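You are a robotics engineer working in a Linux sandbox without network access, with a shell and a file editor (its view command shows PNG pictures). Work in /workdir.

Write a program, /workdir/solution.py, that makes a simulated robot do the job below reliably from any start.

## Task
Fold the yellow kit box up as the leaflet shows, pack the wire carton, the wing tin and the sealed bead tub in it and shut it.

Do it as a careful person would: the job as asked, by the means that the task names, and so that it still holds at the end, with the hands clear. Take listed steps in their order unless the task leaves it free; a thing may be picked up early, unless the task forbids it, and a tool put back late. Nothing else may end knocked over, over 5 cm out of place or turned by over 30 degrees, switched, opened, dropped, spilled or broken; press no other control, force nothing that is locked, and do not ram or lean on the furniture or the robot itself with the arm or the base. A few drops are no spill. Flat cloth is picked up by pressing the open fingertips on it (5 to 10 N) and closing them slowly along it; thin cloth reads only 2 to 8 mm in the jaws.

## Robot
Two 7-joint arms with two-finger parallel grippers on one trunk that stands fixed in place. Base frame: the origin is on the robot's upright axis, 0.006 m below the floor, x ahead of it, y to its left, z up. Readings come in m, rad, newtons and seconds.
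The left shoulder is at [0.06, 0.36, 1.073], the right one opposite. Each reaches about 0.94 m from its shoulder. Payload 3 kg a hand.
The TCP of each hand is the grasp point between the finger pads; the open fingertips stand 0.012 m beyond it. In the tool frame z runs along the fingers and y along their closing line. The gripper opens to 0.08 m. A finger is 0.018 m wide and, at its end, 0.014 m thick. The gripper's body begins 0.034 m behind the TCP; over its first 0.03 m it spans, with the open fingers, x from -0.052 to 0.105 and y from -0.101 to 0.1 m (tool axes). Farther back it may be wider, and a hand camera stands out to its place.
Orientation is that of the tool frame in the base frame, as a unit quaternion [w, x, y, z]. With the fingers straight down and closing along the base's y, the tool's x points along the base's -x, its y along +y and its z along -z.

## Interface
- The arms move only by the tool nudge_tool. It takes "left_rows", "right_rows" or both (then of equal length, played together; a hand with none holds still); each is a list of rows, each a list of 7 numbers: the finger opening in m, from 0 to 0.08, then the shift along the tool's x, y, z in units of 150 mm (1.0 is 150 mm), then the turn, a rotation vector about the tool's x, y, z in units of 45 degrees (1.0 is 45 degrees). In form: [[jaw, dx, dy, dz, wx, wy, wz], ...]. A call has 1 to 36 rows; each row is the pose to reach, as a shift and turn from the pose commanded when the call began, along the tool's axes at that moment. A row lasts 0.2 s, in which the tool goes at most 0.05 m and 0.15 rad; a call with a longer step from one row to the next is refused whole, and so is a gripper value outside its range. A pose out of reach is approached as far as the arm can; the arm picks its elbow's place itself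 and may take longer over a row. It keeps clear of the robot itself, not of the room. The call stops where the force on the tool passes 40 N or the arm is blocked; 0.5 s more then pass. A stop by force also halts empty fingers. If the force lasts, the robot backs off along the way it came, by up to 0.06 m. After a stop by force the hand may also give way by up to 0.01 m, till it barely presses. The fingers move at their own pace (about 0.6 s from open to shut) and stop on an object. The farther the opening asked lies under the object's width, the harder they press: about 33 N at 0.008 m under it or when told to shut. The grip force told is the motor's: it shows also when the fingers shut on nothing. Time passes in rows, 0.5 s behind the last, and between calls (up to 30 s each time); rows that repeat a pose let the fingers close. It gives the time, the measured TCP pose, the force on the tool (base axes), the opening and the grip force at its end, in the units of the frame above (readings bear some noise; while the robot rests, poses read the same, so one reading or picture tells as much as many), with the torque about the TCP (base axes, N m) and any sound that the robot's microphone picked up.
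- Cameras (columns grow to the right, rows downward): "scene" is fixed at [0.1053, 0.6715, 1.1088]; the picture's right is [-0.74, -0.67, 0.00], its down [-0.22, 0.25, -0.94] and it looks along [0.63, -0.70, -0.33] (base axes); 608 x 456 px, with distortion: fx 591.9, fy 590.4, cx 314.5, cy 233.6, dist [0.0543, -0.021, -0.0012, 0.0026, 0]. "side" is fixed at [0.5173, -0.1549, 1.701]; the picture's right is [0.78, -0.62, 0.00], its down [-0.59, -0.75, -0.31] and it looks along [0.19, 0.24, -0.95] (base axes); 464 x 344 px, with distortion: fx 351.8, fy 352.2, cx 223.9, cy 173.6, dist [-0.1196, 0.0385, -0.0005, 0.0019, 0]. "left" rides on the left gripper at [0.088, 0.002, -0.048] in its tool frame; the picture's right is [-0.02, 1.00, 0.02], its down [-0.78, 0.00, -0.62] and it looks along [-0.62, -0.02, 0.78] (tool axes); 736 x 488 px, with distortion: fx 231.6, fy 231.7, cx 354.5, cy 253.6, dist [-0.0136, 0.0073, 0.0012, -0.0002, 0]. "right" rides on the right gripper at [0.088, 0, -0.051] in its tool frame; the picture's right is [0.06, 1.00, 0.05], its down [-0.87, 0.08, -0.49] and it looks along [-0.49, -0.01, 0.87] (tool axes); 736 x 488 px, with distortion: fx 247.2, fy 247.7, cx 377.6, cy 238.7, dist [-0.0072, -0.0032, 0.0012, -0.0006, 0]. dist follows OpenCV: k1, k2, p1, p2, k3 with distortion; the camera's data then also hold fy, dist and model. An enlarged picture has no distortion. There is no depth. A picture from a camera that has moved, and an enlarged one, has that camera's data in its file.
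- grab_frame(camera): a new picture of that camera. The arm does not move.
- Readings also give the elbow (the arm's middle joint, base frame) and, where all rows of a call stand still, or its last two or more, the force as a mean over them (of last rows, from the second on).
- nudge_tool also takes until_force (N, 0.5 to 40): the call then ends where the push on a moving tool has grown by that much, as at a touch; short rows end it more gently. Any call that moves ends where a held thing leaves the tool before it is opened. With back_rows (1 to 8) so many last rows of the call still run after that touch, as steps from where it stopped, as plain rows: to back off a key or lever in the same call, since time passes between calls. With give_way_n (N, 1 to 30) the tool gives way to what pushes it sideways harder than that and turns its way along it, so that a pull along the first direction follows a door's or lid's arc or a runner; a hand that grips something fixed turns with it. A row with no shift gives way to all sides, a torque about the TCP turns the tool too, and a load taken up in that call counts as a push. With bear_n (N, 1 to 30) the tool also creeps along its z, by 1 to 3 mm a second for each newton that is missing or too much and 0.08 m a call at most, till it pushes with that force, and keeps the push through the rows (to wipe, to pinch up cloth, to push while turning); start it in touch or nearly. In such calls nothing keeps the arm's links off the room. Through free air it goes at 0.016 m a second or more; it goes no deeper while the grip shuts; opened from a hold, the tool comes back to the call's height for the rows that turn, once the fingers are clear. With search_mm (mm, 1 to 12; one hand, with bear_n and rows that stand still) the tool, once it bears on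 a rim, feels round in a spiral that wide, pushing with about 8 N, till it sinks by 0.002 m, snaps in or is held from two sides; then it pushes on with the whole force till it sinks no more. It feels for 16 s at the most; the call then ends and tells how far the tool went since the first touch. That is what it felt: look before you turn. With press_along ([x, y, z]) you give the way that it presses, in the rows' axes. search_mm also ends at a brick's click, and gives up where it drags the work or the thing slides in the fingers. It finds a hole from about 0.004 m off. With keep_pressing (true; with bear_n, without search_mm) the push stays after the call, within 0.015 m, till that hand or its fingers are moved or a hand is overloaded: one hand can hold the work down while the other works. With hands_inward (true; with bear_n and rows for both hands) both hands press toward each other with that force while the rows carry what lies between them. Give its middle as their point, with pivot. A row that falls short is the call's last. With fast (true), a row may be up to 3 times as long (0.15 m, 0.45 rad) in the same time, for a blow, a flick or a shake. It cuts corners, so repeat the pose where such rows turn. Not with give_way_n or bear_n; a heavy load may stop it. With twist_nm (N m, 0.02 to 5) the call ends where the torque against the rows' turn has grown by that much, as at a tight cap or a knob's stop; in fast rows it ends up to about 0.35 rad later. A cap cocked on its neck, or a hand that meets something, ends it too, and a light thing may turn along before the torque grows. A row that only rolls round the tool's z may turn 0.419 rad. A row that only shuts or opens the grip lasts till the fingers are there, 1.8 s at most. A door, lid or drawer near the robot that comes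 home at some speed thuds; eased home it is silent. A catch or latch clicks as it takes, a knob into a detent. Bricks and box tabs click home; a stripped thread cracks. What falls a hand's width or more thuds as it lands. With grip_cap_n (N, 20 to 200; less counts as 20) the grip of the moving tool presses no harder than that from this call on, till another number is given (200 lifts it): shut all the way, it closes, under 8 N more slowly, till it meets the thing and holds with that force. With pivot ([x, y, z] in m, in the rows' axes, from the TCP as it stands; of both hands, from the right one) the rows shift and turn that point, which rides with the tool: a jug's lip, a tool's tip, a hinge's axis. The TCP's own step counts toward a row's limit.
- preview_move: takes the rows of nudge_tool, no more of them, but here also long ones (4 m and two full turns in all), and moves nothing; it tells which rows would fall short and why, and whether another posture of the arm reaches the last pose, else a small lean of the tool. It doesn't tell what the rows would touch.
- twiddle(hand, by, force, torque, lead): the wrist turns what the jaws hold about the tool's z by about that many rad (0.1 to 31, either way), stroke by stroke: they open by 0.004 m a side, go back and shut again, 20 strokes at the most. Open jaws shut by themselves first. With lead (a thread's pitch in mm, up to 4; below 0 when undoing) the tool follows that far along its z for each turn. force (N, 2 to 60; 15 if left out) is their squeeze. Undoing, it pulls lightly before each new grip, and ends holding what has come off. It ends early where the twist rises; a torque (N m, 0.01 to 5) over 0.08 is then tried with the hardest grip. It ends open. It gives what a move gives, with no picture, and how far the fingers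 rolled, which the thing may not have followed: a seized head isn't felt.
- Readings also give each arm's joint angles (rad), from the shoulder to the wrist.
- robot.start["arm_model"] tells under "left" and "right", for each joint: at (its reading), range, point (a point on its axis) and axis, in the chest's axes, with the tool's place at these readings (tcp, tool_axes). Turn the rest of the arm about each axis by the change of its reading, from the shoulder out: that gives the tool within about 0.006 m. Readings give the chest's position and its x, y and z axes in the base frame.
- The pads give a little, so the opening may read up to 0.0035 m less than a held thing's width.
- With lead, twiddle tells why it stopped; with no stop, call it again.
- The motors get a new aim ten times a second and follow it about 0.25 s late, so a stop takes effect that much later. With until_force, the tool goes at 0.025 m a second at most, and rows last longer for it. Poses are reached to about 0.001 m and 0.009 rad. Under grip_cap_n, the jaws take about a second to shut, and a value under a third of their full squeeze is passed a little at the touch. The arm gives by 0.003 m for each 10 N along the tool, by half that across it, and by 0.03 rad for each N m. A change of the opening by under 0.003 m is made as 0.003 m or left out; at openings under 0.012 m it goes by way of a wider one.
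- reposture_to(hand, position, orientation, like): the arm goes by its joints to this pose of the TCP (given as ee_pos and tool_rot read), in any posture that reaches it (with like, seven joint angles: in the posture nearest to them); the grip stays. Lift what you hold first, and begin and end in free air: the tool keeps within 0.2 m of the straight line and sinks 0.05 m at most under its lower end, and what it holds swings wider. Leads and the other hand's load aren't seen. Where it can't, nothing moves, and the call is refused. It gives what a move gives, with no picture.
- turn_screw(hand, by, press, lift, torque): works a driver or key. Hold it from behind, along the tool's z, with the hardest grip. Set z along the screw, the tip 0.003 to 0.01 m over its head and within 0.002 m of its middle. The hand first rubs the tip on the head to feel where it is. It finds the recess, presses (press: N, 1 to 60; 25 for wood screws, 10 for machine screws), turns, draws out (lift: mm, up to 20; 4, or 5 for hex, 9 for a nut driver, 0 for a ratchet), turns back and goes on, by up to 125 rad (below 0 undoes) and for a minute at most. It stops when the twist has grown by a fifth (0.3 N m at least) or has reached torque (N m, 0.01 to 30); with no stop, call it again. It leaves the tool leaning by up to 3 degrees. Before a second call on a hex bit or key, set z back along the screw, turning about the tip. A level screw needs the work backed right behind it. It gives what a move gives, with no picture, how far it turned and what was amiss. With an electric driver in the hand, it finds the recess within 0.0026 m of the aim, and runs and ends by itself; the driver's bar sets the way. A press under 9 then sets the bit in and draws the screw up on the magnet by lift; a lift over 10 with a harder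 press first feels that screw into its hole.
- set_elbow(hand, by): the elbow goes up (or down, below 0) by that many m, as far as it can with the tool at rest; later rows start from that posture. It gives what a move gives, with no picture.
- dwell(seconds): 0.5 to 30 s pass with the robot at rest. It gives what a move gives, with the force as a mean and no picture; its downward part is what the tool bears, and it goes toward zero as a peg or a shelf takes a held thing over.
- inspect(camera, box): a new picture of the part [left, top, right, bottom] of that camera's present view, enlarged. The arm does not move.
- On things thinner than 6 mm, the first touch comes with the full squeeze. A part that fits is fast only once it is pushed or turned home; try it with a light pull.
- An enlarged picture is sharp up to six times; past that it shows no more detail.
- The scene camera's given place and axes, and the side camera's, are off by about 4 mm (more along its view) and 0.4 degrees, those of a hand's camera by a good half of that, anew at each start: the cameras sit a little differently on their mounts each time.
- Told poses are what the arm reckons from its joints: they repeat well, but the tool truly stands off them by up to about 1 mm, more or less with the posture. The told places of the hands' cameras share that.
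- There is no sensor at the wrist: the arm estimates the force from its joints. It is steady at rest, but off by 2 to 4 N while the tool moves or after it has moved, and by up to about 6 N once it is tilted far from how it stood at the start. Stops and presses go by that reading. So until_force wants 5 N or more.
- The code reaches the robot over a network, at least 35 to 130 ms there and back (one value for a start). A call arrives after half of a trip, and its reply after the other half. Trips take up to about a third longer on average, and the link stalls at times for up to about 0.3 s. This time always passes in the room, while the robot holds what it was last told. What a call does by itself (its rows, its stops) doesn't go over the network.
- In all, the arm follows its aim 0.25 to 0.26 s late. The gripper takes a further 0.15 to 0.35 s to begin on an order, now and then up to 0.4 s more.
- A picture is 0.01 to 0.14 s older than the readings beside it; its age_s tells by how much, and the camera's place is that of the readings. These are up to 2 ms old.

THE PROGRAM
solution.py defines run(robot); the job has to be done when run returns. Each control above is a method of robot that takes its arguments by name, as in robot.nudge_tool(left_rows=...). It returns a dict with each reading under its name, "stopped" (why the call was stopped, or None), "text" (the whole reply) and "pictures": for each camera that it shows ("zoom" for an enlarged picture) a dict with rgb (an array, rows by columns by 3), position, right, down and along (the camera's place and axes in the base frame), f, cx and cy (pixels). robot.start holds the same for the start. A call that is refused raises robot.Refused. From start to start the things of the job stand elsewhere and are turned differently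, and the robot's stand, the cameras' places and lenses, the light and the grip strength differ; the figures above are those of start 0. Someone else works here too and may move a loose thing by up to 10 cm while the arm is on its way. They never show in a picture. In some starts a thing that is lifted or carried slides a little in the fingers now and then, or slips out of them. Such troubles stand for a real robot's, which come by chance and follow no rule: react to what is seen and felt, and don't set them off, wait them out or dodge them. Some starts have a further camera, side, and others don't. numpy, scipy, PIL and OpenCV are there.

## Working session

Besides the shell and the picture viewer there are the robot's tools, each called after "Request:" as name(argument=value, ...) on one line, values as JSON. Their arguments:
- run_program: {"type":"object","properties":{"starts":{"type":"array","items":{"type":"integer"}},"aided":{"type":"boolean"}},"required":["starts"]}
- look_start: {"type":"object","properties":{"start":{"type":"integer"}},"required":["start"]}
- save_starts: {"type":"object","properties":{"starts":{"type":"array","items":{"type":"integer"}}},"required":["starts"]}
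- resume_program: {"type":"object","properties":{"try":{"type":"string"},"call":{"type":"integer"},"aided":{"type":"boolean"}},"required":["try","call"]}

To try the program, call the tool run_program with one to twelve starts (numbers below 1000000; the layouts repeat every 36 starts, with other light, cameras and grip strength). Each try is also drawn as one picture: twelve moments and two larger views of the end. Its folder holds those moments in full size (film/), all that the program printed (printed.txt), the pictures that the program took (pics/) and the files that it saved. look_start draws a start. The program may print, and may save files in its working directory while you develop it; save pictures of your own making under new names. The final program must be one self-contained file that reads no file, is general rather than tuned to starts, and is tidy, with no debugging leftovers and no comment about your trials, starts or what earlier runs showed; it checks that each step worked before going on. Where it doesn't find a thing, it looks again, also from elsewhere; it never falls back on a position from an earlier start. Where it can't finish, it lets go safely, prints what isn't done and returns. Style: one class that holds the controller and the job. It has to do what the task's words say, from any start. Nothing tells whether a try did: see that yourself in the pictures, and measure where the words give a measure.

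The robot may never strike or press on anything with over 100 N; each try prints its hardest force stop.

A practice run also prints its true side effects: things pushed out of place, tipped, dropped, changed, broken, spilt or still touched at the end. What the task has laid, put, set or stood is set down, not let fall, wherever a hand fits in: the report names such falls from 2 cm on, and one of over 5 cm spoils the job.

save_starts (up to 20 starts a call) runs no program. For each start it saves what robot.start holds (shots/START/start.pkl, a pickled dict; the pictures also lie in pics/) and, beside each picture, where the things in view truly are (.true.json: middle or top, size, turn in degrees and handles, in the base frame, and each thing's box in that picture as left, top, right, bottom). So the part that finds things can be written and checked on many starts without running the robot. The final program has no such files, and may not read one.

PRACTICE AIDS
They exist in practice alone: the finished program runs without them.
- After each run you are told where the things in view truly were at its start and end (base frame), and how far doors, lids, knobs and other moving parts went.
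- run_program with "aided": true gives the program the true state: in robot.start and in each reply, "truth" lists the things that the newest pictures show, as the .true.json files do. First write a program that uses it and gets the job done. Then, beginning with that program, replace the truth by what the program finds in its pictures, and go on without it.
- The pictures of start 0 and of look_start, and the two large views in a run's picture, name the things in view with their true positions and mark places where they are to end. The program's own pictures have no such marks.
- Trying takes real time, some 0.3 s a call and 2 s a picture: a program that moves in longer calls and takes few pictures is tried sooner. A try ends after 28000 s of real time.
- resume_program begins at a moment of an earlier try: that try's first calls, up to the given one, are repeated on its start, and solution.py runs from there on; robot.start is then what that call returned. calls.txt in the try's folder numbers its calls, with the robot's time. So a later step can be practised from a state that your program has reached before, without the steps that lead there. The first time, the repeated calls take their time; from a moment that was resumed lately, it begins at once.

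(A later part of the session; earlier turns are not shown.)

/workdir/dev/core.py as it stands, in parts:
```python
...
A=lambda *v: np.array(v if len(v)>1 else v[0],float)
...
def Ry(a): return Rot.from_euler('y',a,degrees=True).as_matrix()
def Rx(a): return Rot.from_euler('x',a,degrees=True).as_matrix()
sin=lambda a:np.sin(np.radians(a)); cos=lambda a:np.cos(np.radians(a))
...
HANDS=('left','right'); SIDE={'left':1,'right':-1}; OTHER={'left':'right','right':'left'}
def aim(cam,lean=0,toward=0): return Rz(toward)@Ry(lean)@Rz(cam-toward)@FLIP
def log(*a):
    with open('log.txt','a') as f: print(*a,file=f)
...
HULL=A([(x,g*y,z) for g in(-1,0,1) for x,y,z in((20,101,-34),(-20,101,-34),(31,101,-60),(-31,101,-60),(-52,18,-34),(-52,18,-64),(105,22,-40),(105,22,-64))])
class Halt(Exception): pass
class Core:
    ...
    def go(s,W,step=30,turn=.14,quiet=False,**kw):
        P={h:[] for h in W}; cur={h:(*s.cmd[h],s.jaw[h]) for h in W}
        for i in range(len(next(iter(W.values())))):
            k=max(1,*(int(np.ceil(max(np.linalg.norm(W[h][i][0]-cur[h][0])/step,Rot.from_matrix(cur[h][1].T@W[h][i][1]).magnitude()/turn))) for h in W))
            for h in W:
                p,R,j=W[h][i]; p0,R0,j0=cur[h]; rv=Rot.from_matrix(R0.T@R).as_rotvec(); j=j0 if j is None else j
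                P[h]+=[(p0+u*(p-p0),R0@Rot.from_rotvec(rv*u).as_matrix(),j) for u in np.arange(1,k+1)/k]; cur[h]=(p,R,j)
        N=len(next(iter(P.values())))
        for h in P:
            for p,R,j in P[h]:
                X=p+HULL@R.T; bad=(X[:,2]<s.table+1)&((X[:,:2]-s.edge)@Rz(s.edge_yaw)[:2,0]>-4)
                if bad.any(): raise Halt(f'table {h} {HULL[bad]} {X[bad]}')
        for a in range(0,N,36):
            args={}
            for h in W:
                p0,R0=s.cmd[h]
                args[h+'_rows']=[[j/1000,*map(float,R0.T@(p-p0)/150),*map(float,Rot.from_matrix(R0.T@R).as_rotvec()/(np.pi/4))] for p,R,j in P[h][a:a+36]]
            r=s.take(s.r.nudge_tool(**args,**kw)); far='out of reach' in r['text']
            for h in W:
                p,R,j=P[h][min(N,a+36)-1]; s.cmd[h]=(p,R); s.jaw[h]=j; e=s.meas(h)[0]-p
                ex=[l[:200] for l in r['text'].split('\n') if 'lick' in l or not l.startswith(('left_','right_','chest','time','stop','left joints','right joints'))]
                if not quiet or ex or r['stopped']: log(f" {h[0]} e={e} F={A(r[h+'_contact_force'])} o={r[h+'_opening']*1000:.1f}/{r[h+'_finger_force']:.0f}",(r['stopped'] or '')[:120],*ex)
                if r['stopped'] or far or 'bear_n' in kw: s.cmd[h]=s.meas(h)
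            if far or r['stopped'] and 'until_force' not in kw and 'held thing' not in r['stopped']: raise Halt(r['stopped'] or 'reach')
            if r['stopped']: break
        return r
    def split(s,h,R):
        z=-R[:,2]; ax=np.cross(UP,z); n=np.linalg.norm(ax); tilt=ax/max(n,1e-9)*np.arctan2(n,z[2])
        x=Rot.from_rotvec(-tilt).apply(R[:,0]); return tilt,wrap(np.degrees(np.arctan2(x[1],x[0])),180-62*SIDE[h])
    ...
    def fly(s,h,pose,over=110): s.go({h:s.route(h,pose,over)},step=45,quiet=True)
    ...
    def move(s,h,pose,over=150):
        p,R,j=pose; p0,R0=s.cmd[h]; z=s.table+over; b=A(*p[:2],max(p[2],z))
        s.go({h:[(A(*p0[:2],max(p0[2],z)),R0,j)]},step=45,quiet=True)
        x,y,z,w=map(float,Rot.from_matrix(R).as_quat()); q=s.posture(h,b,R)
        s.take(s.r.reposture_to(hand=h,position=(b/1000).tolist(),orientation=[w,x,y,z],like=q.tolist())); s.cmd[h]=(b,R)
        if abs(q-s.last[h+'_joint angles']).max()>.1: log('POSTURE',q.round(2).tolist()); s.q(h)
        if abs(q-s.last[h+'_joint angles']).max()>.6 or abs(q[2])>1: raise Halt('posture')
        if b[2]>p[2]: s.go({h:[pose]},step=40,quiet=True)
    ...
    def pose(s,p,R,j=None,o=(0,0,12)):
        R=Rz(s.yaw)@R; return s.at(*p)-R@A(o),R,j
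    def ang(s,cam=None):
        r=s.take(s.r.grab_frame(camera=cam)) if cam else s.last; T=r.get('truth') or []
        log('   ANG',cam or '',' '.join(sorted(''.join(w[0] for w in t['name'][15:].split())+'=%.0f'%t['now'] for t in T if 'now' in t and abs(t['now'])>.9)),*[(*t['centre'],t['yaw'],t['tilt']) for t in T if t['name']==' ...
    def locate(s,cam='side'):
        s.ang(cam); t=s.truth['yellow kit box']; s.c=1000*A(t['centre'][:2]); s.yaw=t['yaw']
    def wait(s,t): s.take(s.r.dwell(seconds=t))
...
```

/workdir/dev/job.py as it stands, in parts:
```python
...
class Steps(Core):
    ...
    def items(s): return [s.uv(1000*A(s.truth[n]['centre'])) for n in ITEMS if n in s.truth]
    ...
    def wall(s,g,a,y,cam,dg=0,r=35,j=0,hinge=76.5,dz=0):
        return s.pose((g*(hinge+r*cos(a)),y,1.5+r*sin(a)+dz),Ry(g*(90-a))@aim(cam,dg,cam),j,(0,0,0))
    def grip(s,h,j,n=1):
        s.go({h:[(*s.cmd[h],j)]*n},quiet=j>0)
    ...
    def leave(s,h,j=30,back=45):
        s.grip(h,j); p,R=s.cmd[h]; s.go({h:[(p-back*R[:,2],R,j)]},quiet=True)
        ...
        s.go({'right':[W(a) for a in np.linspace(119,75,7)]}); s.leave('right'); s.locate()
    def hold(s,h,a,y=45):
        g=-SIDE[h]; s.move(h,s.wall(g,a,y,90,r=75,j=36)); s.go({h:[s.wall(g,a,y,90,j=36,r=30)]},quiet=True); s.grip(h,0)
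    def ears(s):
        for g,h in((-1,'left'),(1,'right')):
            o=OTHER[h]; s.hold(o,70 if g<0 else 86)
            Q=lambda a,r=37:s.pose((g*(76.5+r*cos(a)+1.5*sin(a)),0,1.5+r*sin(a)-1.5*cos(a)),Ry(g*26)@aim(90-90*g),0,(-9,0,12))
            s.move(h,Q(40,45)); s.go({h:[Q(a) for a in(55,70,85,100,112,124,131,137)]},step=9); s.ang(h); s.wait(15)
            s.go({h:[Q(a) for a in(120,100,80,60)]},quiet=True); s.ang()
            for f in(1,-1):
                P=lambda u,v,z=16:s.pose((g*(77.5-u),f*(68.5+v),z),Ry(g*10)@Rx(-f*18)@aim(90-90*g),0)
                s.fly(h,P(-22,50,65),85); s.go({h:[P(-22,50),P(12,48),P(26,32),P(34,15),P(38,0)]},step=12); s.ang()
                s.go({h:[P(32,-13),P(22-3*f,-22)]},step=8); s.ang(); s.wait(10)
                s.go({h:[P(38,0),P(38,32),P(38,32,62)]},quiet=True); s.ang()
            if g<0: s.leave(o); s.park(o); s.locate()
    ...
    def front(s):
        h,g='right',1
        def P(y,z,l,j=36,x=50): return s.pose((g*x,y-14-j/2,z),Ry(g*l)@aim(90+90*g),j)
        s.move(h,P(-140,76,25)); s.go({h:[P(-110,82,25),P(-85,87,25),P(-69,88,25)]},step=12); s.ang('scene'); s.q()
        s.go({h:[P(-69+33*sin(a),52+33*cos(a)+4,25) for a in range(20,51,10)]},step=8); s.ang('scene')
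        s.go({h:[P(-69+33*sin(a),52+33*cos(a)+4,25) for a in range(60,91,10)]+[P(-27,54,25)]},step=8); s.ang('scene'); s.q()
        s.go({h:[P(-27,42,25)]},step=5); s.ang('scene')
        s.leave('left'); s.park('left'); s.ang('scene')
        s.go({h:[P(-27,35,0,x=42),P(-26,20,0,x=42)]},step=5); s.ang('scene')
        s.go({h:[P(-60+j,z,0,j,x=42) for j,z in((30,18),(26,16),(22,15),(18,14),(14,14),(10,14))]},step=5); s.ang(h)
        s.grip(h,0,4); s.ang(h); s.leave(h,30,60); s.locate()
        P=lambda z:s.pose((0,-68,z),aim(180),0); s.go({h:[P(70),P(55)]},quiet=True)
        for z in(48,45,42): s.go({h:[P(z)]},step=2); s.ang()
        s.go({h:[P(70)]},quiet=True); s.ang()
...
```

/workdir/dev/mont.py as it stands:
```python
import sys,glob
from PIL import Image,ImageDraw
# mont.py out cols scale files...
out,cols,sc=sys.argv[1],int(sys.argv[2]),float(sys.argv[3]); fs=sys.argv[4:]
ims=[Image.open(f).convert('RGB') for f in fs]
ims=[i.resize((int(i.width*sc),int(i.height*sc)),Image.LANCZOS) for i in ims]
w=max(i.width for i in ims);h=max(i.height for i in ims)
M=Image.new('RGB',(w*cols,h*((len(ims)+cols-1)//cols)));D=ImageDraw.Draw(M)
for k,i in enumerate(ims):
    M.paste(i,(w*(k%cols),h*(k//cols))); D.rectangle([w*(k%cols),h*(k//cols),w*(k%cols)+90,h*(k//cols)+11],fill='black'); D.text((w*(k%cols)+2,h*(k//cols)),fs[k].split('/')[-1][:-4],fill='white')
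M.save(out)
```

```bash
cd /workdir && cat > dev/D <<'E'
#!/usr/bin/env python3
"""compact log: only changed angles, only notable forces"""
import sys,glob,re,time
d=sorted(glob.glob('/workdir/runs/*'))[-1] if len(sys.argv)<3 else glob.glob('/workdir/runs/'+sys.argv[2]+'*')[0]
last={}; out=[]
for l in open(d+'/log.txt'):
    l=l.rstrip()
    if l.startswith('   q'): continue
    if 'ANG' in l:
        kv=dict(re.findall(r'(\w+)=(-?\d+)',l)); m=re.search(r'\(.*\)',l)
        ch=[f'{k}={v}' for k,v in kv.items() if abs(int(v)-last.get(k,0))>1]
        for c in ch: last[c.split('=')[0]]=int(c.split('=')[1])
        if m:
            p=eval(m[0]); q=last.get('p')
            if not q or max(abs(a-b)*w for a,b,w in zip(p,q,(1000,1000,1000,1,1)))>2.1: last['p']=p; ch.append(m[0].replace(' ',''))
        if ch: out.append('  | '+' '.join(ch))
        continue
    m=re.match(r' (\w) e=\[(.*?)\] F=\[(.*?)\] o=(\S+) ?(.*)',l)
    if m:
        n=lambda s:sum(float(x)**2 for x in s.split())**.5
        out.append(f'\n{m[1]} e{n(m[2]):.0f} F{n(m[3]):.0f} o{m[4]} '+re.sub(r'stopped in row \d+ \(\w+ hand\): |; the commanded.*?measured( one)?|\(the readings.*?\); th','',m[5])[:200])
    else: out.append('\n'+l[:260])
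print(d,time.strftime('%T')); print('\n'.join(''.join(out).split('\n')[-int((sys.argv+[100])[1]):]))
E
chmod +x dev/D; dev/D
```

```text
/workdir/runs/041_start16 10:59:57
  | ls=71 rs=70 (0.487,0.049,0.747,-90.0,0)
r e0 F3 o2.7/42 
POSTURE [0.35, 0.06, 0.0, 2.54, 0.89, 0.56, -1.99]
l e6 F16 o0.0/32   | bw=3 l=3 ls=74 rlw=3 rs=89 (0.487,0.039,0.769,-89.0,17)  | ls=71 rs=70 (0.487,0.049,0.747,-90.0,0)
l e1 F2 o0.0/32   | lbe=112 ls=77
l e0 F3 o0.0/32   | lbe=156 ls=64  | lbe=94
l e1 F2 o0.0/32   | fw=-2 lfe=99 ls=86 (0.496,0.051,0.746,-93.0,9)
l e1 F1 o0.0/32   | lfe=137 ls=76  | bw=-1 lfe=80 ls=72 rlw=1  | (0.496,0.051,0.747,-93.0,0)
l e1 F1 o2.7/41 
r e1 F5 o0.0/32   | ls=86 rs=135  | rs=80
r e1 F2 o0.0/32   | rbe=114 rs=85
r e4 F14 o0.0/32   | rbe=138 rs=72 (0.489,0.048,0.747,-96.0,1)  | rbe=82 (0.496,0.05,0.747,-93.0,0)
r e0 F2 o0.0/32   | rfe=113 rs=86
r e1 F1 o0.0/32   | rfe=152 rs=79  | rfe=91
r e1 F2 o29.9/0 
r e1 F3 o2.7/42 
r e2 F7 o2.7/42   | fw=91 iw=2 lfe=93 wt=7 (0.499,0.05,0.747,-92.0,0)
r e0 F3 o2.7/42   | fw=51 lfe=84 (0.496,0.05,0.747,-93.0,0)
l e1 F2 o2.7/42   | (0.55,0.056,0.747,-40.0,0)
r e0 F4 o35.7/0   | fw=90 lfe=90 wt=3
r e2 F5 o35.7/0   | iw=13 lfe=92 rfe=95 wt=30
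r e2 F6 o35.4/0   | iw=15 lfe=95 rfe=98 rs=86 wt=70
r e4 F10 o35.7/0   | iw=36 rs=88 wt=74  | iw=29 ls=88 rfe=94 wt=83
r e2 F4 o36.0/0   | iw=36 lfe=92 ls=90 rfe=92 rs=90 wt=97 (0.545,0.058,0.747,-40.0,0)
r e6 F9 o15.6/26   | iw=88 lfe=90 ls=88 rfe=90 rs=88 wt=78
r e6 F9 o15.3/26   | bw=2 fw=85 iw=64 wt=65 (0.54,0.048,0.775,-40.0,9)
r e0 F3 o9.5/42   | fw=89 iw=104 l=1 wt=71 (0.504,0.077,0.754,-40.0,4)
r e0 F3 o9.2/42 
r e1 F3 o9.2/42   | fw=91 wt=69 (0.504,0.078,0.751,-40.0,3)  | bw=-1 iw=110 (0.504,0.078,0.779,-40.0,3)
r e35 F5 o33.7/0 the force on the tool passed its limit at 43 N 
HALT stopped in row 2 (right hand): the force on the tool passed its limit at 43 N (the readings are from after the stop); the commanded pose is now the measured one  | fw=48 iw=57 lfe=83 ls=77 rfe=88 rs=81 wt=51 (0.517,0.066,0.747,-40.0,0)
```

```bash
cd /workdir && grep -n -A1 -E "o=15\.|e=\[.*\] F=\[ ?-?1[0-9]\.| 1[0-9]\.[0-9]? .*\] o=0" runs/041_start16/log.txt | cut -c1-200; awk '{printf "%s %s %s; ",$1,$2,substr($4,1,3)}' runs/041_start16/calls.txt | cut -c380-1900
```

```text
5: l e=[0.2 5.8 1.1] F=[-1.3 15.   3.8] o=0.0/32 
6-   ANG left bw=3 l=3 ls=74 rlw=3 rs=89 (0.487, 0.039, 0.769, -89.0, 17)
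--
25: r e=[4.1 0.4 0.9] F=[12.3  5.1 -3.3] o=0.0/32 
26-   ANG  fw=-1 lbe=93 lfe=80 ls=86 rbe=138 rfe=-1 rlw=1 rs=72 (0.489, 0.048, 0.747, -96.0, 1)
--
58: r e=[1.7 2.4 5.2] F=[0.9 1.9 8.4] o=15.6/26 
59-   ANG right fw=90 iw=88 lbe=93 lfe=90 ls=88 rbe=82 rfe=90 rs=88 wt=78 (0.546, 0.059, 0.747, -40.0, 0)
60: r e=[1.7 2.4 5.2] F=[0.9 1.8 8.7] o=15.3/26 
61-   ANG right fw=90 iw=89 lbe=93 lfe=90 ls=88 rbe=82 rfe=91 rs=88 wt=78 (0.546, 0.059, 0.747, -40.0, 0)
 92.6 gra; 32 93.4 nud; 33 97.9 rep; 34 99.0 nud; 35 102.5 rep; 36 103.7 nud; 37 107.5 rep; 38 108.5 nud; 39 109.5 nud; 40 110.7 nud; 41 112.3 nud; 42 114.4 rep; 43 115.7 nud; 44 118.7 nud; 45 118.8 gra; 46 134.6 dwe; 47 136.0 nud; 48 137.8 nud; 49 141.3 nud; 50 143.0 nud; 51 153.6 dwe; 52 155.3 nud; 53 157.5 nud; 54 161.0 nud; 55 162.4 nud; 56 173.0 dwe; 57 174.7 nud; 58 176.1 nud; 59 177.1 nud; 60 178.7 nud; 61 182.4 rep; 62 182.5 gra; 63 185.0 nud; 64 189.3 rep; 65 190.3 nud; 66 191.3 nud; 67 192.6 nud; 68 194.0 nud; 69 196.1 rep; 70 197.3 nud; 71 201.1 nud; 72 201.2 gra; 73 216.8 dwe; 74 218.2 nud; 75 220.2 nud; 76 223.7 nud; 77 225.2 nud; 78 235.8 dwe; 79 237.4 nud; 80 239.9 nud; 81 243.3 nud; 82 244.8 nud; 83 255.4 dwe; 84 257.0 nud; 85 258.5 nud; 86 262.5 rep; 87 263.9 nud; 88 265.0 nud; 89 266.2 nud; 90 269.9 nud; 91 270.0 gra; 92 278.7 dwe; 93 280.7 nud; 94 281.9 nud; 95 283.0 nud; 96 284.5 nud; 97 288.1 rep; 98 291.2 nud; 99 291.3 gra; 100 292.7 nud; 101 295.8 rep; 102 296.8 nud; 103 299.1 nud; 104 299.2 gra; 105 300.8 nud; 106 300.9 gra; 107 302.8 nud; 108 302.9 gra; 109 304.1 nud; 110 304.2 gra; 111 305.4 nud; 112 306.5 nud; 113 308.1 nud; 114 310.3 rep; 115 310.4 gra; 116 312.7 nud; 117 312.8 gra; 118 314.6 nud; 119 314.9 gra; 120 316.3 nud; 121 316.4 gra; 122 317.9 nud; 123 319.4 nud; 124 319.5 gra; 125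 321.4 nud; 126 322.9 nud; 127 323.9 nud; 128 324.9 nud; 129 325.7 nud; 130 327.4 nud; 131 328.4 nud; 132 328.6 gra; 133 328.7 gra; 134 328.8 gra; 135 328.9 gra; 
```

```bash
cd /workdir && dev/B "s.take(s.r.inspect(camera='scene',box=[170,220,330,340]))"
```

```text
(no output)
```

Request:
resume_program(try="041_start16", call=77, aided=true)

```text
start 16: the program ran to its end; ended at 226 s after 6 calls; force stops 0; side effects: kit box right back ear is still touched; kit box left side is still touched; picture: runs/042_start16/film.png
truly, at the start (base frame, m): yellow kit box middle [0.682, 0.075, 0.747], turned -1.0 degrees; wire carton middle [0.741, -0.137, 0.754], turned 63.0 degrees; yellow kit box inside top [0.682, 0.077, 0.749], turned -1.0 degrees; wing tin middle [0.661, -0.159, 0.754], turned 122.0 degrees; sealed bead tub middle [0.562, -0.139, 0.756], turned 136.0 degrees; round punch middle [0.571, -0.302, 0.774], turned -73.0 degrees; round punch middle [0.612, -0.29, 0.774], turned -73.0 degrees; round punch middle [0.654, -0.277, 0.774], turned -73.0 degrees; yellow kit box left back ear middle [0.585, 0.171, 0.747], turned to 0.0 degrees (shut 90.0, open 0.0); yellow kit box left lid wing middle [0.597, 0.263, 0.747], turned to 0.0 degrees (shut 90.0, open 0.0); round punch middle [0.695, -0.265, 0.774], turned -73.0 degrees; guide plate middle [0.609, -0.454, 0.753], turned -91.0 degrees; punch stand middle [0.674, -0.271, 0.753], turned -73.0 degrees; round punch middle [0.736, -0.253, 0.774], turned -73.0 degrees; cutter die middle [0.721, -0.437, 0.771], turned -97.0 degrees; yellow kit box left side middle [0.582, 0.077, 0.747], turned to -0.0 degrees (shut 90.0, open 0.0)
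truly, at the end (base frame, m): yellow kit box middle [0.489, 0.048, 0.747], turned -96.0 degrees; wire carton middle [0.741, -0.137, 0.754], turned 63.0 degrees; wing tin middle [0.661, -0.159, 0.754], turned 122.0 degrees; sealed bead tub middle [0.562, -0.139, 0.756], turned 136.0 degrees; yellow kit box right back ear middle [0.531, -0.024, 0.774], turned to 137.9 degrees (shut 90.0, open 0.0); yellow kit box left back ear middle [0.56, 0.094, 0.772], turned to 93.4 degrees (shut 90.0, open 0.0); yellow kit box left side middle [0.496, 0.126, 0.77], turned to 85.5 degrees (shut 90.0, open 0.0); yellow kit box back wall middle [0.582, 0.039, 0.748], turned to -0.8 degrees (shut 90.0, open 0.0); yellow kit box right side middle [0.48, -0.035, 0.768], turned to 72.3 degrees (shut 90.0, open 0.0); yellow kit box left front ear middle [0.421, 0.105, 0.771], turned to 80.3 degrees (shut 90.0, open 0.0); yellow kit box right lid wing middle [0.665, -0.059, 0.748], turned to 1.4 degrees (shut 90.0, open 0.0); yellow kit box lid middle [0.671, 0.03, 0.748], turned to -0.0 degrees (shut 90.0, open 0.0); yellow kit box left lid wing middle [0.683, 0.118, 0.748], turned to 0.2 degrees (shut 90.0, open 0.0); yellow kit box front wall middle [0.395, 0.058, 0.745], turned to -1.2 degrees (shut 90.0, open 0.0); yellow kit box right front ear middle [0.384, -0.026, 0.767], turned to -1.0 degrees (shut 90.0, open 0.0); yellow kit box wall top middle [0.369, 0.06, 0.744], turned to -0.0 degrees (shut 90.0, open 0.0)
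truly, parts that move: yellow kit box left back ear turns from 90 (shut) to 0 (open) degrees: 0 at the start, 0 to 156.7 on the way, 93.4 at the end; yellow kit box left lid wing turns from 90 (shut) to 0 (open) degrees: 0 at the start, 0 to 0.2 on the way, 0.2 at the end; yellow kit box left side turns from 90 (shut) to 0 (open) degrees: -0 at the start, -0 to 86.4 on the way, 85.5 at the end; yellow kit box right front ear turns from 90 (shut) to 0 (open) degrees: 0.1 at the start, -1 to 0.1 on the way, -1 at the end; yellow kit box right side turns from 90 (shut) to 0 (open) degrees: 69.9 at the start, 69.6 to 135.2 on the way, 72.3 at the end; yellow kit box front wall turns from 90 (shut) to 0 (open) degrees: 0.1 at the start, -1.8 to 0.1 on the way, -1.2 at the end; yellow kit box wall top turns from 90 (shut) to 0 (open) degrees: -0 at the start, -0 to -0 on the way, -0 at the end; yellow kit box inner wall turns from 90 (shut) to 0 (open) degrees: -0 at the start, -0 to -0 on the way, -0 at the end
```

```bash
cd /workdir && d=$(ls -d runs/* | tail -1); python3 dev/mont.py pics/m.png 2 0.9 $d/pics/*zoom.png $d/pics/*right.png
```

```text
(no output)
```

View /workdir/pics/m.png

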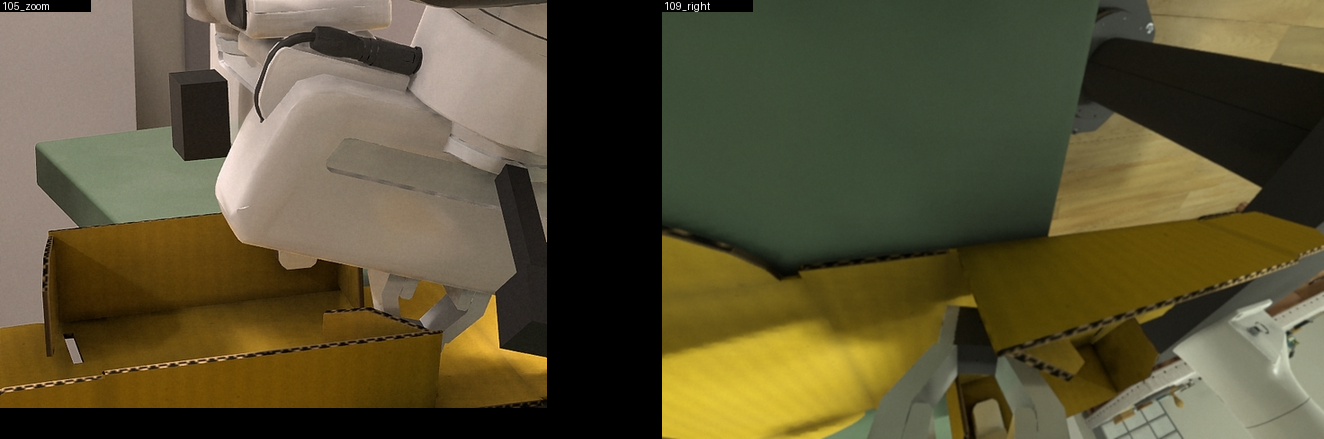

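```bash
cd /workdir && d=$(ls -d runs/* | tail -1); python3 - <<E
from PIL import Image
a=Image.open('$d/pics/108_left.png'); b=Image.open('$d/pics/105_zoom.png').crop((330,270,570,420)).resize((780,488),Image.LANCZOS)
m=Image.new('RGB',(736+780,488)); m.paste(a,(0,0)); m.paste(b,(736,0)); m.save('pics/m.png')
E
```

```text
(no output)
```

View /workdir/pics/m.png

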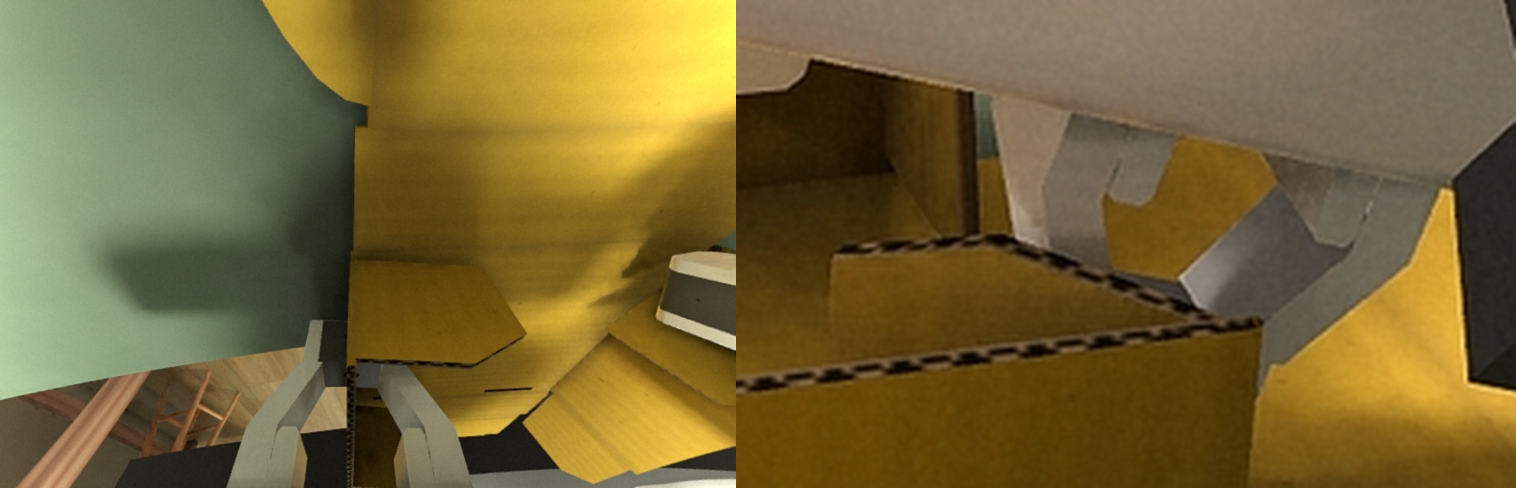

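```bash
cd /workdir && cat > dev/m.py <<'E'
class Job(Steps):
    def main(s):
        s.c=A(496,50); s.yaw=-93; g=f=1; h='right'
        P=lambda u,v,z=16,a=10,b=18:s.pose((g*(77.5-u),f*(68.5+v),z),Ry(g*a)@Rx(-f*b)@aim(90-90*g),0)
        for k in ({},{'z':26},{'z':20,'a':0,'b':5}):
            for uv in ((34,0),(38,0),(32,-13),(27,-17),(23,-20),(19,-22)):
                s.go({h:[P(*uv,**k)]},step=8); log(k,uv,s.last[h+'_wrist_torque']); s.ang(h)
E
cat dev/core.py dev/job.py dev/m.py > solution.py
```

```text
(no output)
```

Request:
resume_program(try="041_start16", call=77, aided=true)

```text
start 16: the program ran to its end; ended at 246 s after 41 calls; force stops 0; side effects: kit box left side is still touched; kit box right back ear is still touched; picture: runs/043_start16/film.png
truly, at the start (base frame, m): yellow kit box middle [0.682, 0.075, 0.747], turned -1.0 degrees; wire carton middle [0.741, -0.137, 0.754], turned 63.0 degrees; yellow kit box inside top [0.682, 0.077, 0.749], turned -1.0 degrees; wing tin middle [0.661, -0.159, 0.754], turned 122.0 degrees; sealed bead tub middle [0.562, -0.139, 0.756], turned 136.0 degrees; round punch middle [0.571, -0.302, 0.774], turned -73.0 degrees; round punch middle [0.612, -0.29, 0.774], turned -73.0 degrees; round punch middle [0.654, -0.277, 0.774], turned -73.0 degrees; yellow kit box left back ear middle [0.585, 0.171, 0.747], turned to 0.0 degrees (shut 90.0, open 0.0); yellow kit box left lid wing middle [0.597, 0.263, 0.747], turned to 0.0 degrees (shut 90.0, open 0.0); round punch middle [0.695, -0.265, 0.774], turned -73.0 degrees; guide plate middle [0.609, -0.454, 0.753], turned -91.0 degrees; punch stand middle [0.674, -0.271, 0.753], turned -73.0 degrees; round punch middle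 [0.736, -0.253, 0.774], turned -73.0 degrees; cutter die middle [0.721, -0.437, 0.771], turned -97.0 degrees; yellow kit box left side middle [0.582, 0.077, 0.747], turned to -0.0 degrees (shut 90.0, open 0.0)
truly, at the end (base frame, m): yellow kit box middle [0.479, 0.048, 0.746], turned -99.0 degrees; wire carton middle [0.741, -0.137, 0.754], turned 63.0 degrees; yellow kit box inside top [0.481, 0.047, 0.748], turned -99.0 degrees; wing tin middle [0.661, -0.159, 0.754], turned 122.0 degrees; sealed bead tub middle [0.562, -0.139, 0.756], turned 136.0 degrees; yellow kit box right back ear middle [0.528, -0.022, 0.777], turned to 109.2 degrees (shut 90.0, open 0.0); yellow kit box left back ear middle [0.552, 0.09, 0.773], turned to 93.4 degrees (shut 90.0, open 0.0); yellow kit box left side middle [0.49, 0.125, 0.769], turned to 85.9 degrees (shut 90.0, open 0.0); yellow kit box back wall middle [0.572, 0.034, 0.749], turned to -1.1 degrees (shut 90.0, open 0.0); yellow kit box right side middle [0.466, -0.036, 0.767], turned to 69.6 degrees (shut 90.0, open 0.0); yellow kit box left front ear middle [0.414, 0.108, 0.769], turned to 80.3 degrees (shut 90.0, open 0.0); yellow kit box lid middle [0.66, 0.021, 0.749], turned to -0.2 degrees (shut 90.0, open 0.0); yellow kit box right lid wing middle [0.65, -0.068, 0.749], turned to 1.4 degrees (shut 90.0, open 0.0); yellow kit box left lid wing middle [0.676, 0.108, 0.749], turned to 0.2 degrees (shut 90.0, open 0.0); yellow kit box front wall middle [0.386, 0.062, 0.743], turned to -1.2 degrees (shut 90.0, open 0.0); yellow kit box right front ear middle [0.37, -0.022, 0.764], turned to -1.0 degrees (shut 90.0, open 0.0)
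truly, parts that move: yellow kit box left back ear turns from 90 (shut) to 0 (open) degrees: 0 at the start, 0 to 93.4 on the way, 93.4 at the end; yellow kit box left lid wing turns from 90 (shut) to 0 (open) degrees: 0 at the start, 0 to 0.2 on the way, 0.2 at the end; yellow kit box left side turns from 90 (shut) to 0 (open) degrees: -0 at the start, -0 to 86 on the way, 85.9 at the end; yellow kit box right back ear turns from 90 (shut) to 0 (open) degrees: 137.8 at the start, 109.1 to 137.9 on the way, 109.2 at the end; yellow kit box back wall turns from 90 (shut) to 0 (open) degrees: -0.8 at the start, -1.1 to 0 on the way, -1.1 at the end; yellow kit box right side turns from 90 (shut) to 0 (open) degrees: 72.5 at the start, 67.4 to 72.5 on the way, 69.6 at the end; yellow kit box left front ear turns from 90 (shut) to 0 (open) degrees: 80.3 at the start, 80.3 to 80.3 on the way, 80.3 at the end; yellow kit box right lid wing turns from 90 (shut) to 0 (open) degrees: 1.4 at the start, 1.4 to 1.4 on the way, 1.4 at the end
```

```bash
cd /workdir && dev/D | tr '\n' ' ' | sed 's/ r e/\nr e/g' | cut -c1-150
```

```text
/workdir/runs/043_start16 11:05:36   | lbe=93 lfe=80 ls=86 rbe=138 rs=72 (0.489,0.048,0.747,-96.0,1)
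r e4 F2 o0.0/33  {} (34, 0) [-0.06, -0.31, 0.17]  | rbe=123 (0.496,0.05,0.747,-93.0,0)
r e4 F2 o0.0/33  {} (38, 0) [0.02, -0.25, 0.11]  | rbe=120
r e1 F9 o0.0/32  {} (32, -13) [-0.25, 0.28, -0.33]  | rbe=124 (0.49,0.049,0.747,-95.0,1)
r e1 F14 o0.0/32  {} (27, -17) [-0.29, 0.62, -0.45]  | rbe=126
r e2 F17 o0.0/32  {} (23, -20) [-0.32, 0.77, -0.51]  | rbe=131 rs=70 (0.487,0.048,0.747,-96.0,1)
r e2 F18 o0.0/33  {} (19, -22) [-0.44, 0.81, -0.49]  | rbe=135
r e4 F1 o0.0/32  {'z': 26} (34, 0) [0.15, -0.07, 0.09]  | rbe=119 (0.496,0.05,0.747,-93.0,0)
r e4 F2 o0.0/33  {'z': 26} (38, 0) [0.14, -0.14, 0.05]  | rbe=117
r e1 F11 o0.0/32  {'z': 26} (32, -13) [-0.02, 0.42, -0.28]  | rbe=119 (0.49,0.049,0.747,-95.0,1)
r e1 F16 o0.0/32  {'z': 26} (27, -17) [-0.24, 0.58, -0.43]  | rbe=121
r e2 F17 o0.0/33  {'z': 26} (23, -20) [-0.38, 0.72, -0.47]  | rbe=124 rs=68 (0.487,0.048,0.747,-96.0,1)
r e2 F19 o0.0/32  {'z': 26} (19, -22) [-0.35, 0.77, -0.58]  | rbe=127
r e4 F13 o0.0/32  {'z': 20, 'a': 0, 'b': 5} (34, 0) [0.59, 0.52, -0.39]  | rbe=110 (0.491,0.053,0.747,-94.0,0)
r e4 F13 o0.0/32  {'z': 20, 'a': 0, 'b': 5} (38, 0) [0.64, 0.49, -0.38]  | rs=70
r e6 F21 o0.0/33  {'z': 20, 'a': 0, 'b': 5} (32, -13) [0.15, 0.84, -1.05]  | (0.485,0.052,0.747,-97.0,1)
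r e5 F25 o0.0/33  {'z': 20, 'a': 0, 'b': 5} (27, -17) [-0.25, 1.05, -1.26]  | (0.482,0.05,0.747,-97.0,1)
r e5 F28 o0.0/33  {'z': 20, 'a': 0, 'b': 5} (23, -20) [-0.5, 1.29, -1.49]
r e6 F31 o0.0/32  {'z': 20, 'a': 0, 'b': 5} (19, -22) [-0.92, 1.27, -1.6]  | (0.479,0.048,0.746,-99.0,2) 
```

```bash
cd /workdir
python3 - <<'E'
t=open('dev/core.py').read()
t=t.replace("        for h in P:\n            for p,R,j in P[h]:","""        gap=min(clear(*(P[h][i][:2] if h in P else s.cmd[h] for h in HANDS)) for i in range(N))
        if gap<18: log('GAP %.0f'%gap)
        if gap<1: raise Halt('gap')
        for h in P:
            for p,R,j in P[h]:""")
t=t.replace("class Halt","""BOXES=A([((0,0,-72),(29,101,38)),((-26,0,-58),(26,18,24)),((88,0,-70),(17,22,35)),((0,0,-180),(42,42,75))])
SKIN=np.concatenate([c+np.stack(np.meshgrid(*[np.linspace(-k,k,int(k/7)+2) for k in e]),-1).reshape(-1,3) for c,e in BOXES])
def clear(a,b):
    X=(a[0]+SKIN@a[1].T-b[0])@b[1]
    return np.linalg.norm(np.maximum(abs(X[:,None]-BOXES[:,0])-BOXES[:,1],0),axis=2).min()
class Halt""",1)
open('dev/core.py','w').write(t)
t=open('dev/job.py').read()
a=t.index("    def hold(s"); b=t.index("            for f in(1,-1):")
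t=t[:a]+'''    def hold(s,h,a,y=0):
        g=-SIDE[h]; s.move(h,s.wall(g,a,y,90,r=75,j=36)); s.go({h:[s.wall(g,a,y,90,j=36,r=30)]},quiet=True); s.grip(h,0)
    def tip(s,h,a,y=0,j=0): s.go({h:[s.wall(-SIDE[h],a,y,90,r=30,j=j)]},turn=.1)
    def ears(s):
        for g,h in((-1,'left'),(1,'right')):
            o=OTHER[h]; s.hold(o,70)
            if g>0:
                s.tip(o,88)
                Q=lambda a,r=37:s.pose((g*(76.5+r*cos(a)+1.5*sin(a)),45,1.5+r*sin(a)-1.5*cos(a)),Ry(g*33)@aim(90-90*g),0,(-9,0,12))
                s.move(h,Q(42,48)); s.go({h:[Q(a,r) for a,r in((55,42),(70,39),(85,36),(100,34),(112,34),(124,35),(131,36),(137,37))]},step=9); s.ang(h); s.wait(15)
                s.go({h:[Q(a) for a in(120,100,80,60)]},quiet=True); s.ang(); s.tip(o,70)
'''+t[b:]
t=t.replace("s.fly(h,P(-22,50,65),85)","(s.move if f>0>g else s.fly)(h,P(-22,50,65),150 if f>0>g else 80)").replace("P(38,32),P(38,32,62)]","P(38,32),P(38,32,62),P(-22,32,65)]")
t=t.replace("        h='right'\n        W=lambda a,y=60","        h='right'; s.grip('left',30); s.tip('left',70,45,30); s.grip('left',0); s.tip('left',87,45)\n        W=lambda a,y=60")
a=t.index("        s.go({h:[P(-60+j,z,0,j,x=42)"); b=t.index("        P=lambda z:s.pose((0,-68")
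t=t[:a]+'''        for j,z in((27,18),(18,16),(0,16)): s.go({h:[P(-60+max(j,10)+(j-max(j,10))/2,z,0,j,x=42)]},step=5); s.ang(h)
        s.wait(1); s.ang(h); s.leave(h,40,60); s.locate()
'''+t[b:]
open('dev/job.py','w').write(t)
E
dev/B "s.park('left'); s.park('right'); s.ears(); s.raise_front(); s.front(); s.flap(); s.wings(); s.back(); s.shut()"
```

```text
(no output)
```

Request:
resume_program(try="027_start16", call=30, aided=true)

```text
start 16: the program ran to its end; ended at 569 s after 232 calls; force stops 1, the hardest at 47 N; side effects: kit box lid is still touched; kit box left side is still touched; picture: runs/044_start16/film.png
truly, at the start (base frame, m): yellow kit box middle [0.682, 0.075, 0.747], turned -1.0 degrees; wire carton middle [0.741, -0.137, 0.754], turned 63.0 degrees; yellow kit box inside top [0.682, 0.077, 0.749], turned -1.0 degrees; wing tin middle [0.661, -0.159, 0.754], turned 122.0 degrees; sealed bead tub middle [0.562, -0.139, 0.756], turned 136.0 degrees; round punch middle [0.571, -0.302, 0.774], turned -73.0 degrees; round punch middle [0.612, -0.29, 0.774], turned -73.0 degrees; round punch middle [0.654, -0.277, 0.774], turned -73.0 degrees; yellow kit box left back ear middle [0.585, 0.171, 0.747], turned to 0.0 degrees (shut 90.0, open 0.0); yellow kit box left lid wing middle [0.597, 0.263, 0.747], turned to 0.0 degrees (shut 90.0, open 0.0); round punch middle [0.695, -0.265, 0.774], turned -73.0 degrees; guide plate middle [0.609, -0.454, 0.753], turned -91.0 degrees; punch stand middle [0.674, -0.271, 0.753], turned -73.0 degrees; round punch middle [0.736, -0.253, 0.774], turned -73.0 degrees; cutter die middle [0.721, -0.437, 0.771], turned -97.0 degrees; yellow kit box left side middle [0.582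, 0.077, 0.747], turned to -0.0 degrees (shut 90.0, open 0.0)
truly, at the end (base frame, m): yellow kit box middle [0.637, 0.089, 0.747], turned 79.0 degrees; wire carton middle [0.741, -0.137, 0.754], turned 63.0 degrees; yellow kit box inside top [0.635, 0.089, 0.749], turned 79.0 degrees; wing tin middle [0.661, -0.159, 0.754], turned 122.0 degrees; sealed bead tub middle [0.562, -0.139, 0.756], turned 136.0 degrees; yellow kit box left side middle [0.623, 0.013, 0.77], turned to 89.3 degrees (shut 90.0, open 0.0); yellow kit box right lid wing middle [0.64, 0.167, 0.832], turned to 69.6 degrees (shut 90.0, open 0.0); yellow kit box left front ear middle [0.695, 0.029, 0.77], turned to 89.6 degrees (shut 90.0, open 0.0); yellow kit box left lid wing middle [0.613, 0.024, 0.831], turned to 103.2 degrees (shut 90.0, open 0.0); yellow kit box lid middle [0.612, 0.093, 0.841], turned to 42.4 degrees (shut 90.0, open 0.0); yellow kit box lid flap middle [0.668, 0.083, 0.875], turned to 98.2 degrees (shut 90.0, open 0.0); yellow kit box wall top middle [0.704, 0.076, 0.793], turned to 81.5 degrees (shut 90.0, open 0.0); yellow kit box inner wall middle [0.701, 0.077, 0.771], turned to 97.4 degrees (shut 90.0, open 0.0); yellow kit box front wall middle [0.708, 0.075, 0.77], turned to 89.4 degrees (shut 90.0, open 0.0); yellow kit box left back ear middle [0.564, 0.05, 0.77], turned to 98.6 degrees (shut 90.0, open 0.0); yellow kit box right side middle [0.652, 0.164, 0.77], turned to 88.5 degrees (shut 90.0, open 0.0)
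truly, parts that move: yellow kit box left back ear turns from 90 (shut) to 0 (open) degrees: 0 at the start, 0 to 157.7 on the way, 98.6 at the end; yellow kit box left lid wing turns from 90 (shut) to 0 (open) degrees: 0 at the start, 0 to 171.8 on the way, 103.2 at the end; yellow kit box left side turns from 90 (shut) to 0 (open) degrees: -0 at the start, -0 to 90.3 on the way, 89.3 at the end; yellow kit box right front ear turns from 90 (shut) to 0 (open) degrees: 0.1 at the start, 0 to 152 on the way, 89.6 at the end; yellow kit box right side turns from 90 (shut) to 0 (open) degrees: 69.9 at the start, 69.5 to 134.5 on the way, 88.5 at the end; yellow kit box front wall turns from 90 (shut) to 0 (open) degrees: 0.1 at the start, -1.7 to 90.8 on the way, 89.4 at the end; yellow kit box wall top turns from 90 (shut) to 0 (open) degrees: -0 at the start, -0.2 to 97.9 on the way, 81.5 at the end; yellow kit box inner wall turns from 90 (shut) to 0 (open) degrees: -0 at the start, -0.2 to 106.9 on the way, 97.4 at the end
```

```bash
cd /workdir && dev/D
```

```text
/workdir/runs/044_start16 11:19:19
  | ls=71 rs=70 (0.487,0.049,0.747,-90.0,0)
r e1 F2 o2.7/42 
l e1 F3 o0.0/29   | lbe=113 ls=77
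l e1 F3 o0.0/29   | lbe=158 ls=64  | lbe=94
l e1 F1 o0.0/29   | bw=-2 fw=-2 lfe=94 ls=89 (0.501,0.049,0.749,-95.0,13)
l e1 F1 o0.0/29   | lfe=131 ls=74  | lfe=77 ls=72  | (0.5,0.049,0.747,-95.0,0)
l e1 F2 o2.7/42 
l e1 F3 o2.7/42 
r e2 F5 o0.0/32   | ls=88 rs=134  | rs=80
l e0 F1 o2.7/42 
r e1 F1 o0.0/33   | ls=70 rbe=114 rs=85
r e0 F1 o0.0/33   | rbe=160 rs=73  | rbe=96
r e1 F1 o0.0/32   | rfe=113 rs=86
r e0 F1 o0.0/33   | rfe=152 rs=78  | rfe=90
l e1 F1 o29.9/0 
l e1 F1 o2.7/42 
l e1 F2 o2.7/42 
r e1 F2 o29.9/0 
r e1 F2 o2.7/42 
r e2 F9 o2.7/42   | fw=91 iw=2 lfe=91 ls=87 wt=7 (0.503,0.049,0.747,-94.0,0)
r e1 F3 o2.7/42   | fw=51 lfe=84 (0.499,0.049,0.747,-95.0,0)
l e1 F3 o2.7/43   | (0.549,0.054,0.747,-40.0,0)
r e1 F2 o36.0/0   | fw=90 lfe=90 wt=3
r e1 F6 o35.7/0   | iw=13 rfe=95 wt=31
r e2 F6 o35.7/0   | iw=18 lfe=93 rfe=98 rs=85 wt=68
r e3 F8 o36.0/0   | iw=28 rfe=96 rs=89 wt=81  | iw=21 ls=89 rfe=94 wt=89
r e3 F5 o36.0/0   | iw=37 lfe=91 rfe=92 wt=98 (0.546,0.058,0.747,-40.0,0)
r e1 F4 o27.5/1   | fw=88 iw=55 rfe=90 wt=94
r e2 F5 o19.7/8   | iw=72 wt=90
r e2 F6 o9.2/42   | fw=90 iw=107 wt=74  | iw=104
r e1 F4 o0.0/31   | iw=99 wt=80
r e4 F9 o0.0/31  heard: click, click
r e7 F16 o0.0/30 
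r e1 F2 o9.5/42 
r e0 F2 o9.5/42   | wt=82 (0.543,0.056,0.747,25.0,0)
l e1 F8 o2.7/42 
l e1 F5 o2.7/42   | lf=101  | lf=58
l e1 F4 o43.9/0   | lf=116
l e1 F6 o28.2/2   | lf=125
l e2 F3 o27.9/0   | l=3
l e0 F5 o27.9/1   | lf=138
l e1 F8 o22.4/2   | lf=147
l e1 F7 o12.9/2 the held thing left the tool  | lf=164  | lf=98
r e1 F1 o9.5/42   | (0.613,0.082,0.747,90.0,0)
l e1 F7 o2.7/42 
l e0 F4 o2.7/42   | rlw=101  | rlw=58
r e1 F2 o2.7/42 
r e1 F3 o2.7/42   | iw=97 llw=101  | llw=58
l e2 F4 o43.9/0 
r e1 F3 o43.9/0   | l=-2 llw=114 rlw=115
l e1 F5 o28.6/2 
r e1 F2 o28.6/3   | llw=117 rlw=118 (0.617,0.084,0.753,90.0,2)
l e2 F3 o27.9/0 
r e2 F3 o27.9/1   | llw=122 rlw=123 (0.615,0.084,0.747,90.0,0)
l e1 F3 o28.6/2 
r e1 F2 o28.2/1   | llw=135 rlw=136 (0.615,0.09,0.747,89.0,0)
l e1 F5 o25.5/19 
r e2 F3 o20.7/2   | llw=145 rlw=93 (0.615,0.09,0.751,89.0,3)
l e1 F9 o22.8/37 
r e2 F6 o16.7/3   | llw=171 rlw=99 (0.615,0.09,0.759,89.0,8)  | llw=103 rlw=71 (0.616,0.086,0.747,91.0,0)
r e0 F1 o9.5/42 
l e1 F6 o0.0/33   | l=19
r e8 F15 o0.0/32   | bw=42
l e1 F4 o0.0/32   | l=12
l e0 F4 o0.0/32   | l=18
l e1 F5 o0.0/31   | l=37 (0.619,0.088,0.748,90.0,1)
l e7 F24 o0.0/32   | l=43 lbe=97 rlw=69 (0.627,0.088,0.747,85.0,0)
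l e21 F6 o0.0/0 the force on the tool passed its limit at 47 N e
HALT stopped in row 4 (left hand): the force on the tool passed its limit at 47 N (the readings are from after the stop); the commanded pose is now the measured one  | lbe=100 (0.637,0.089,0.747,79.0,0)
```

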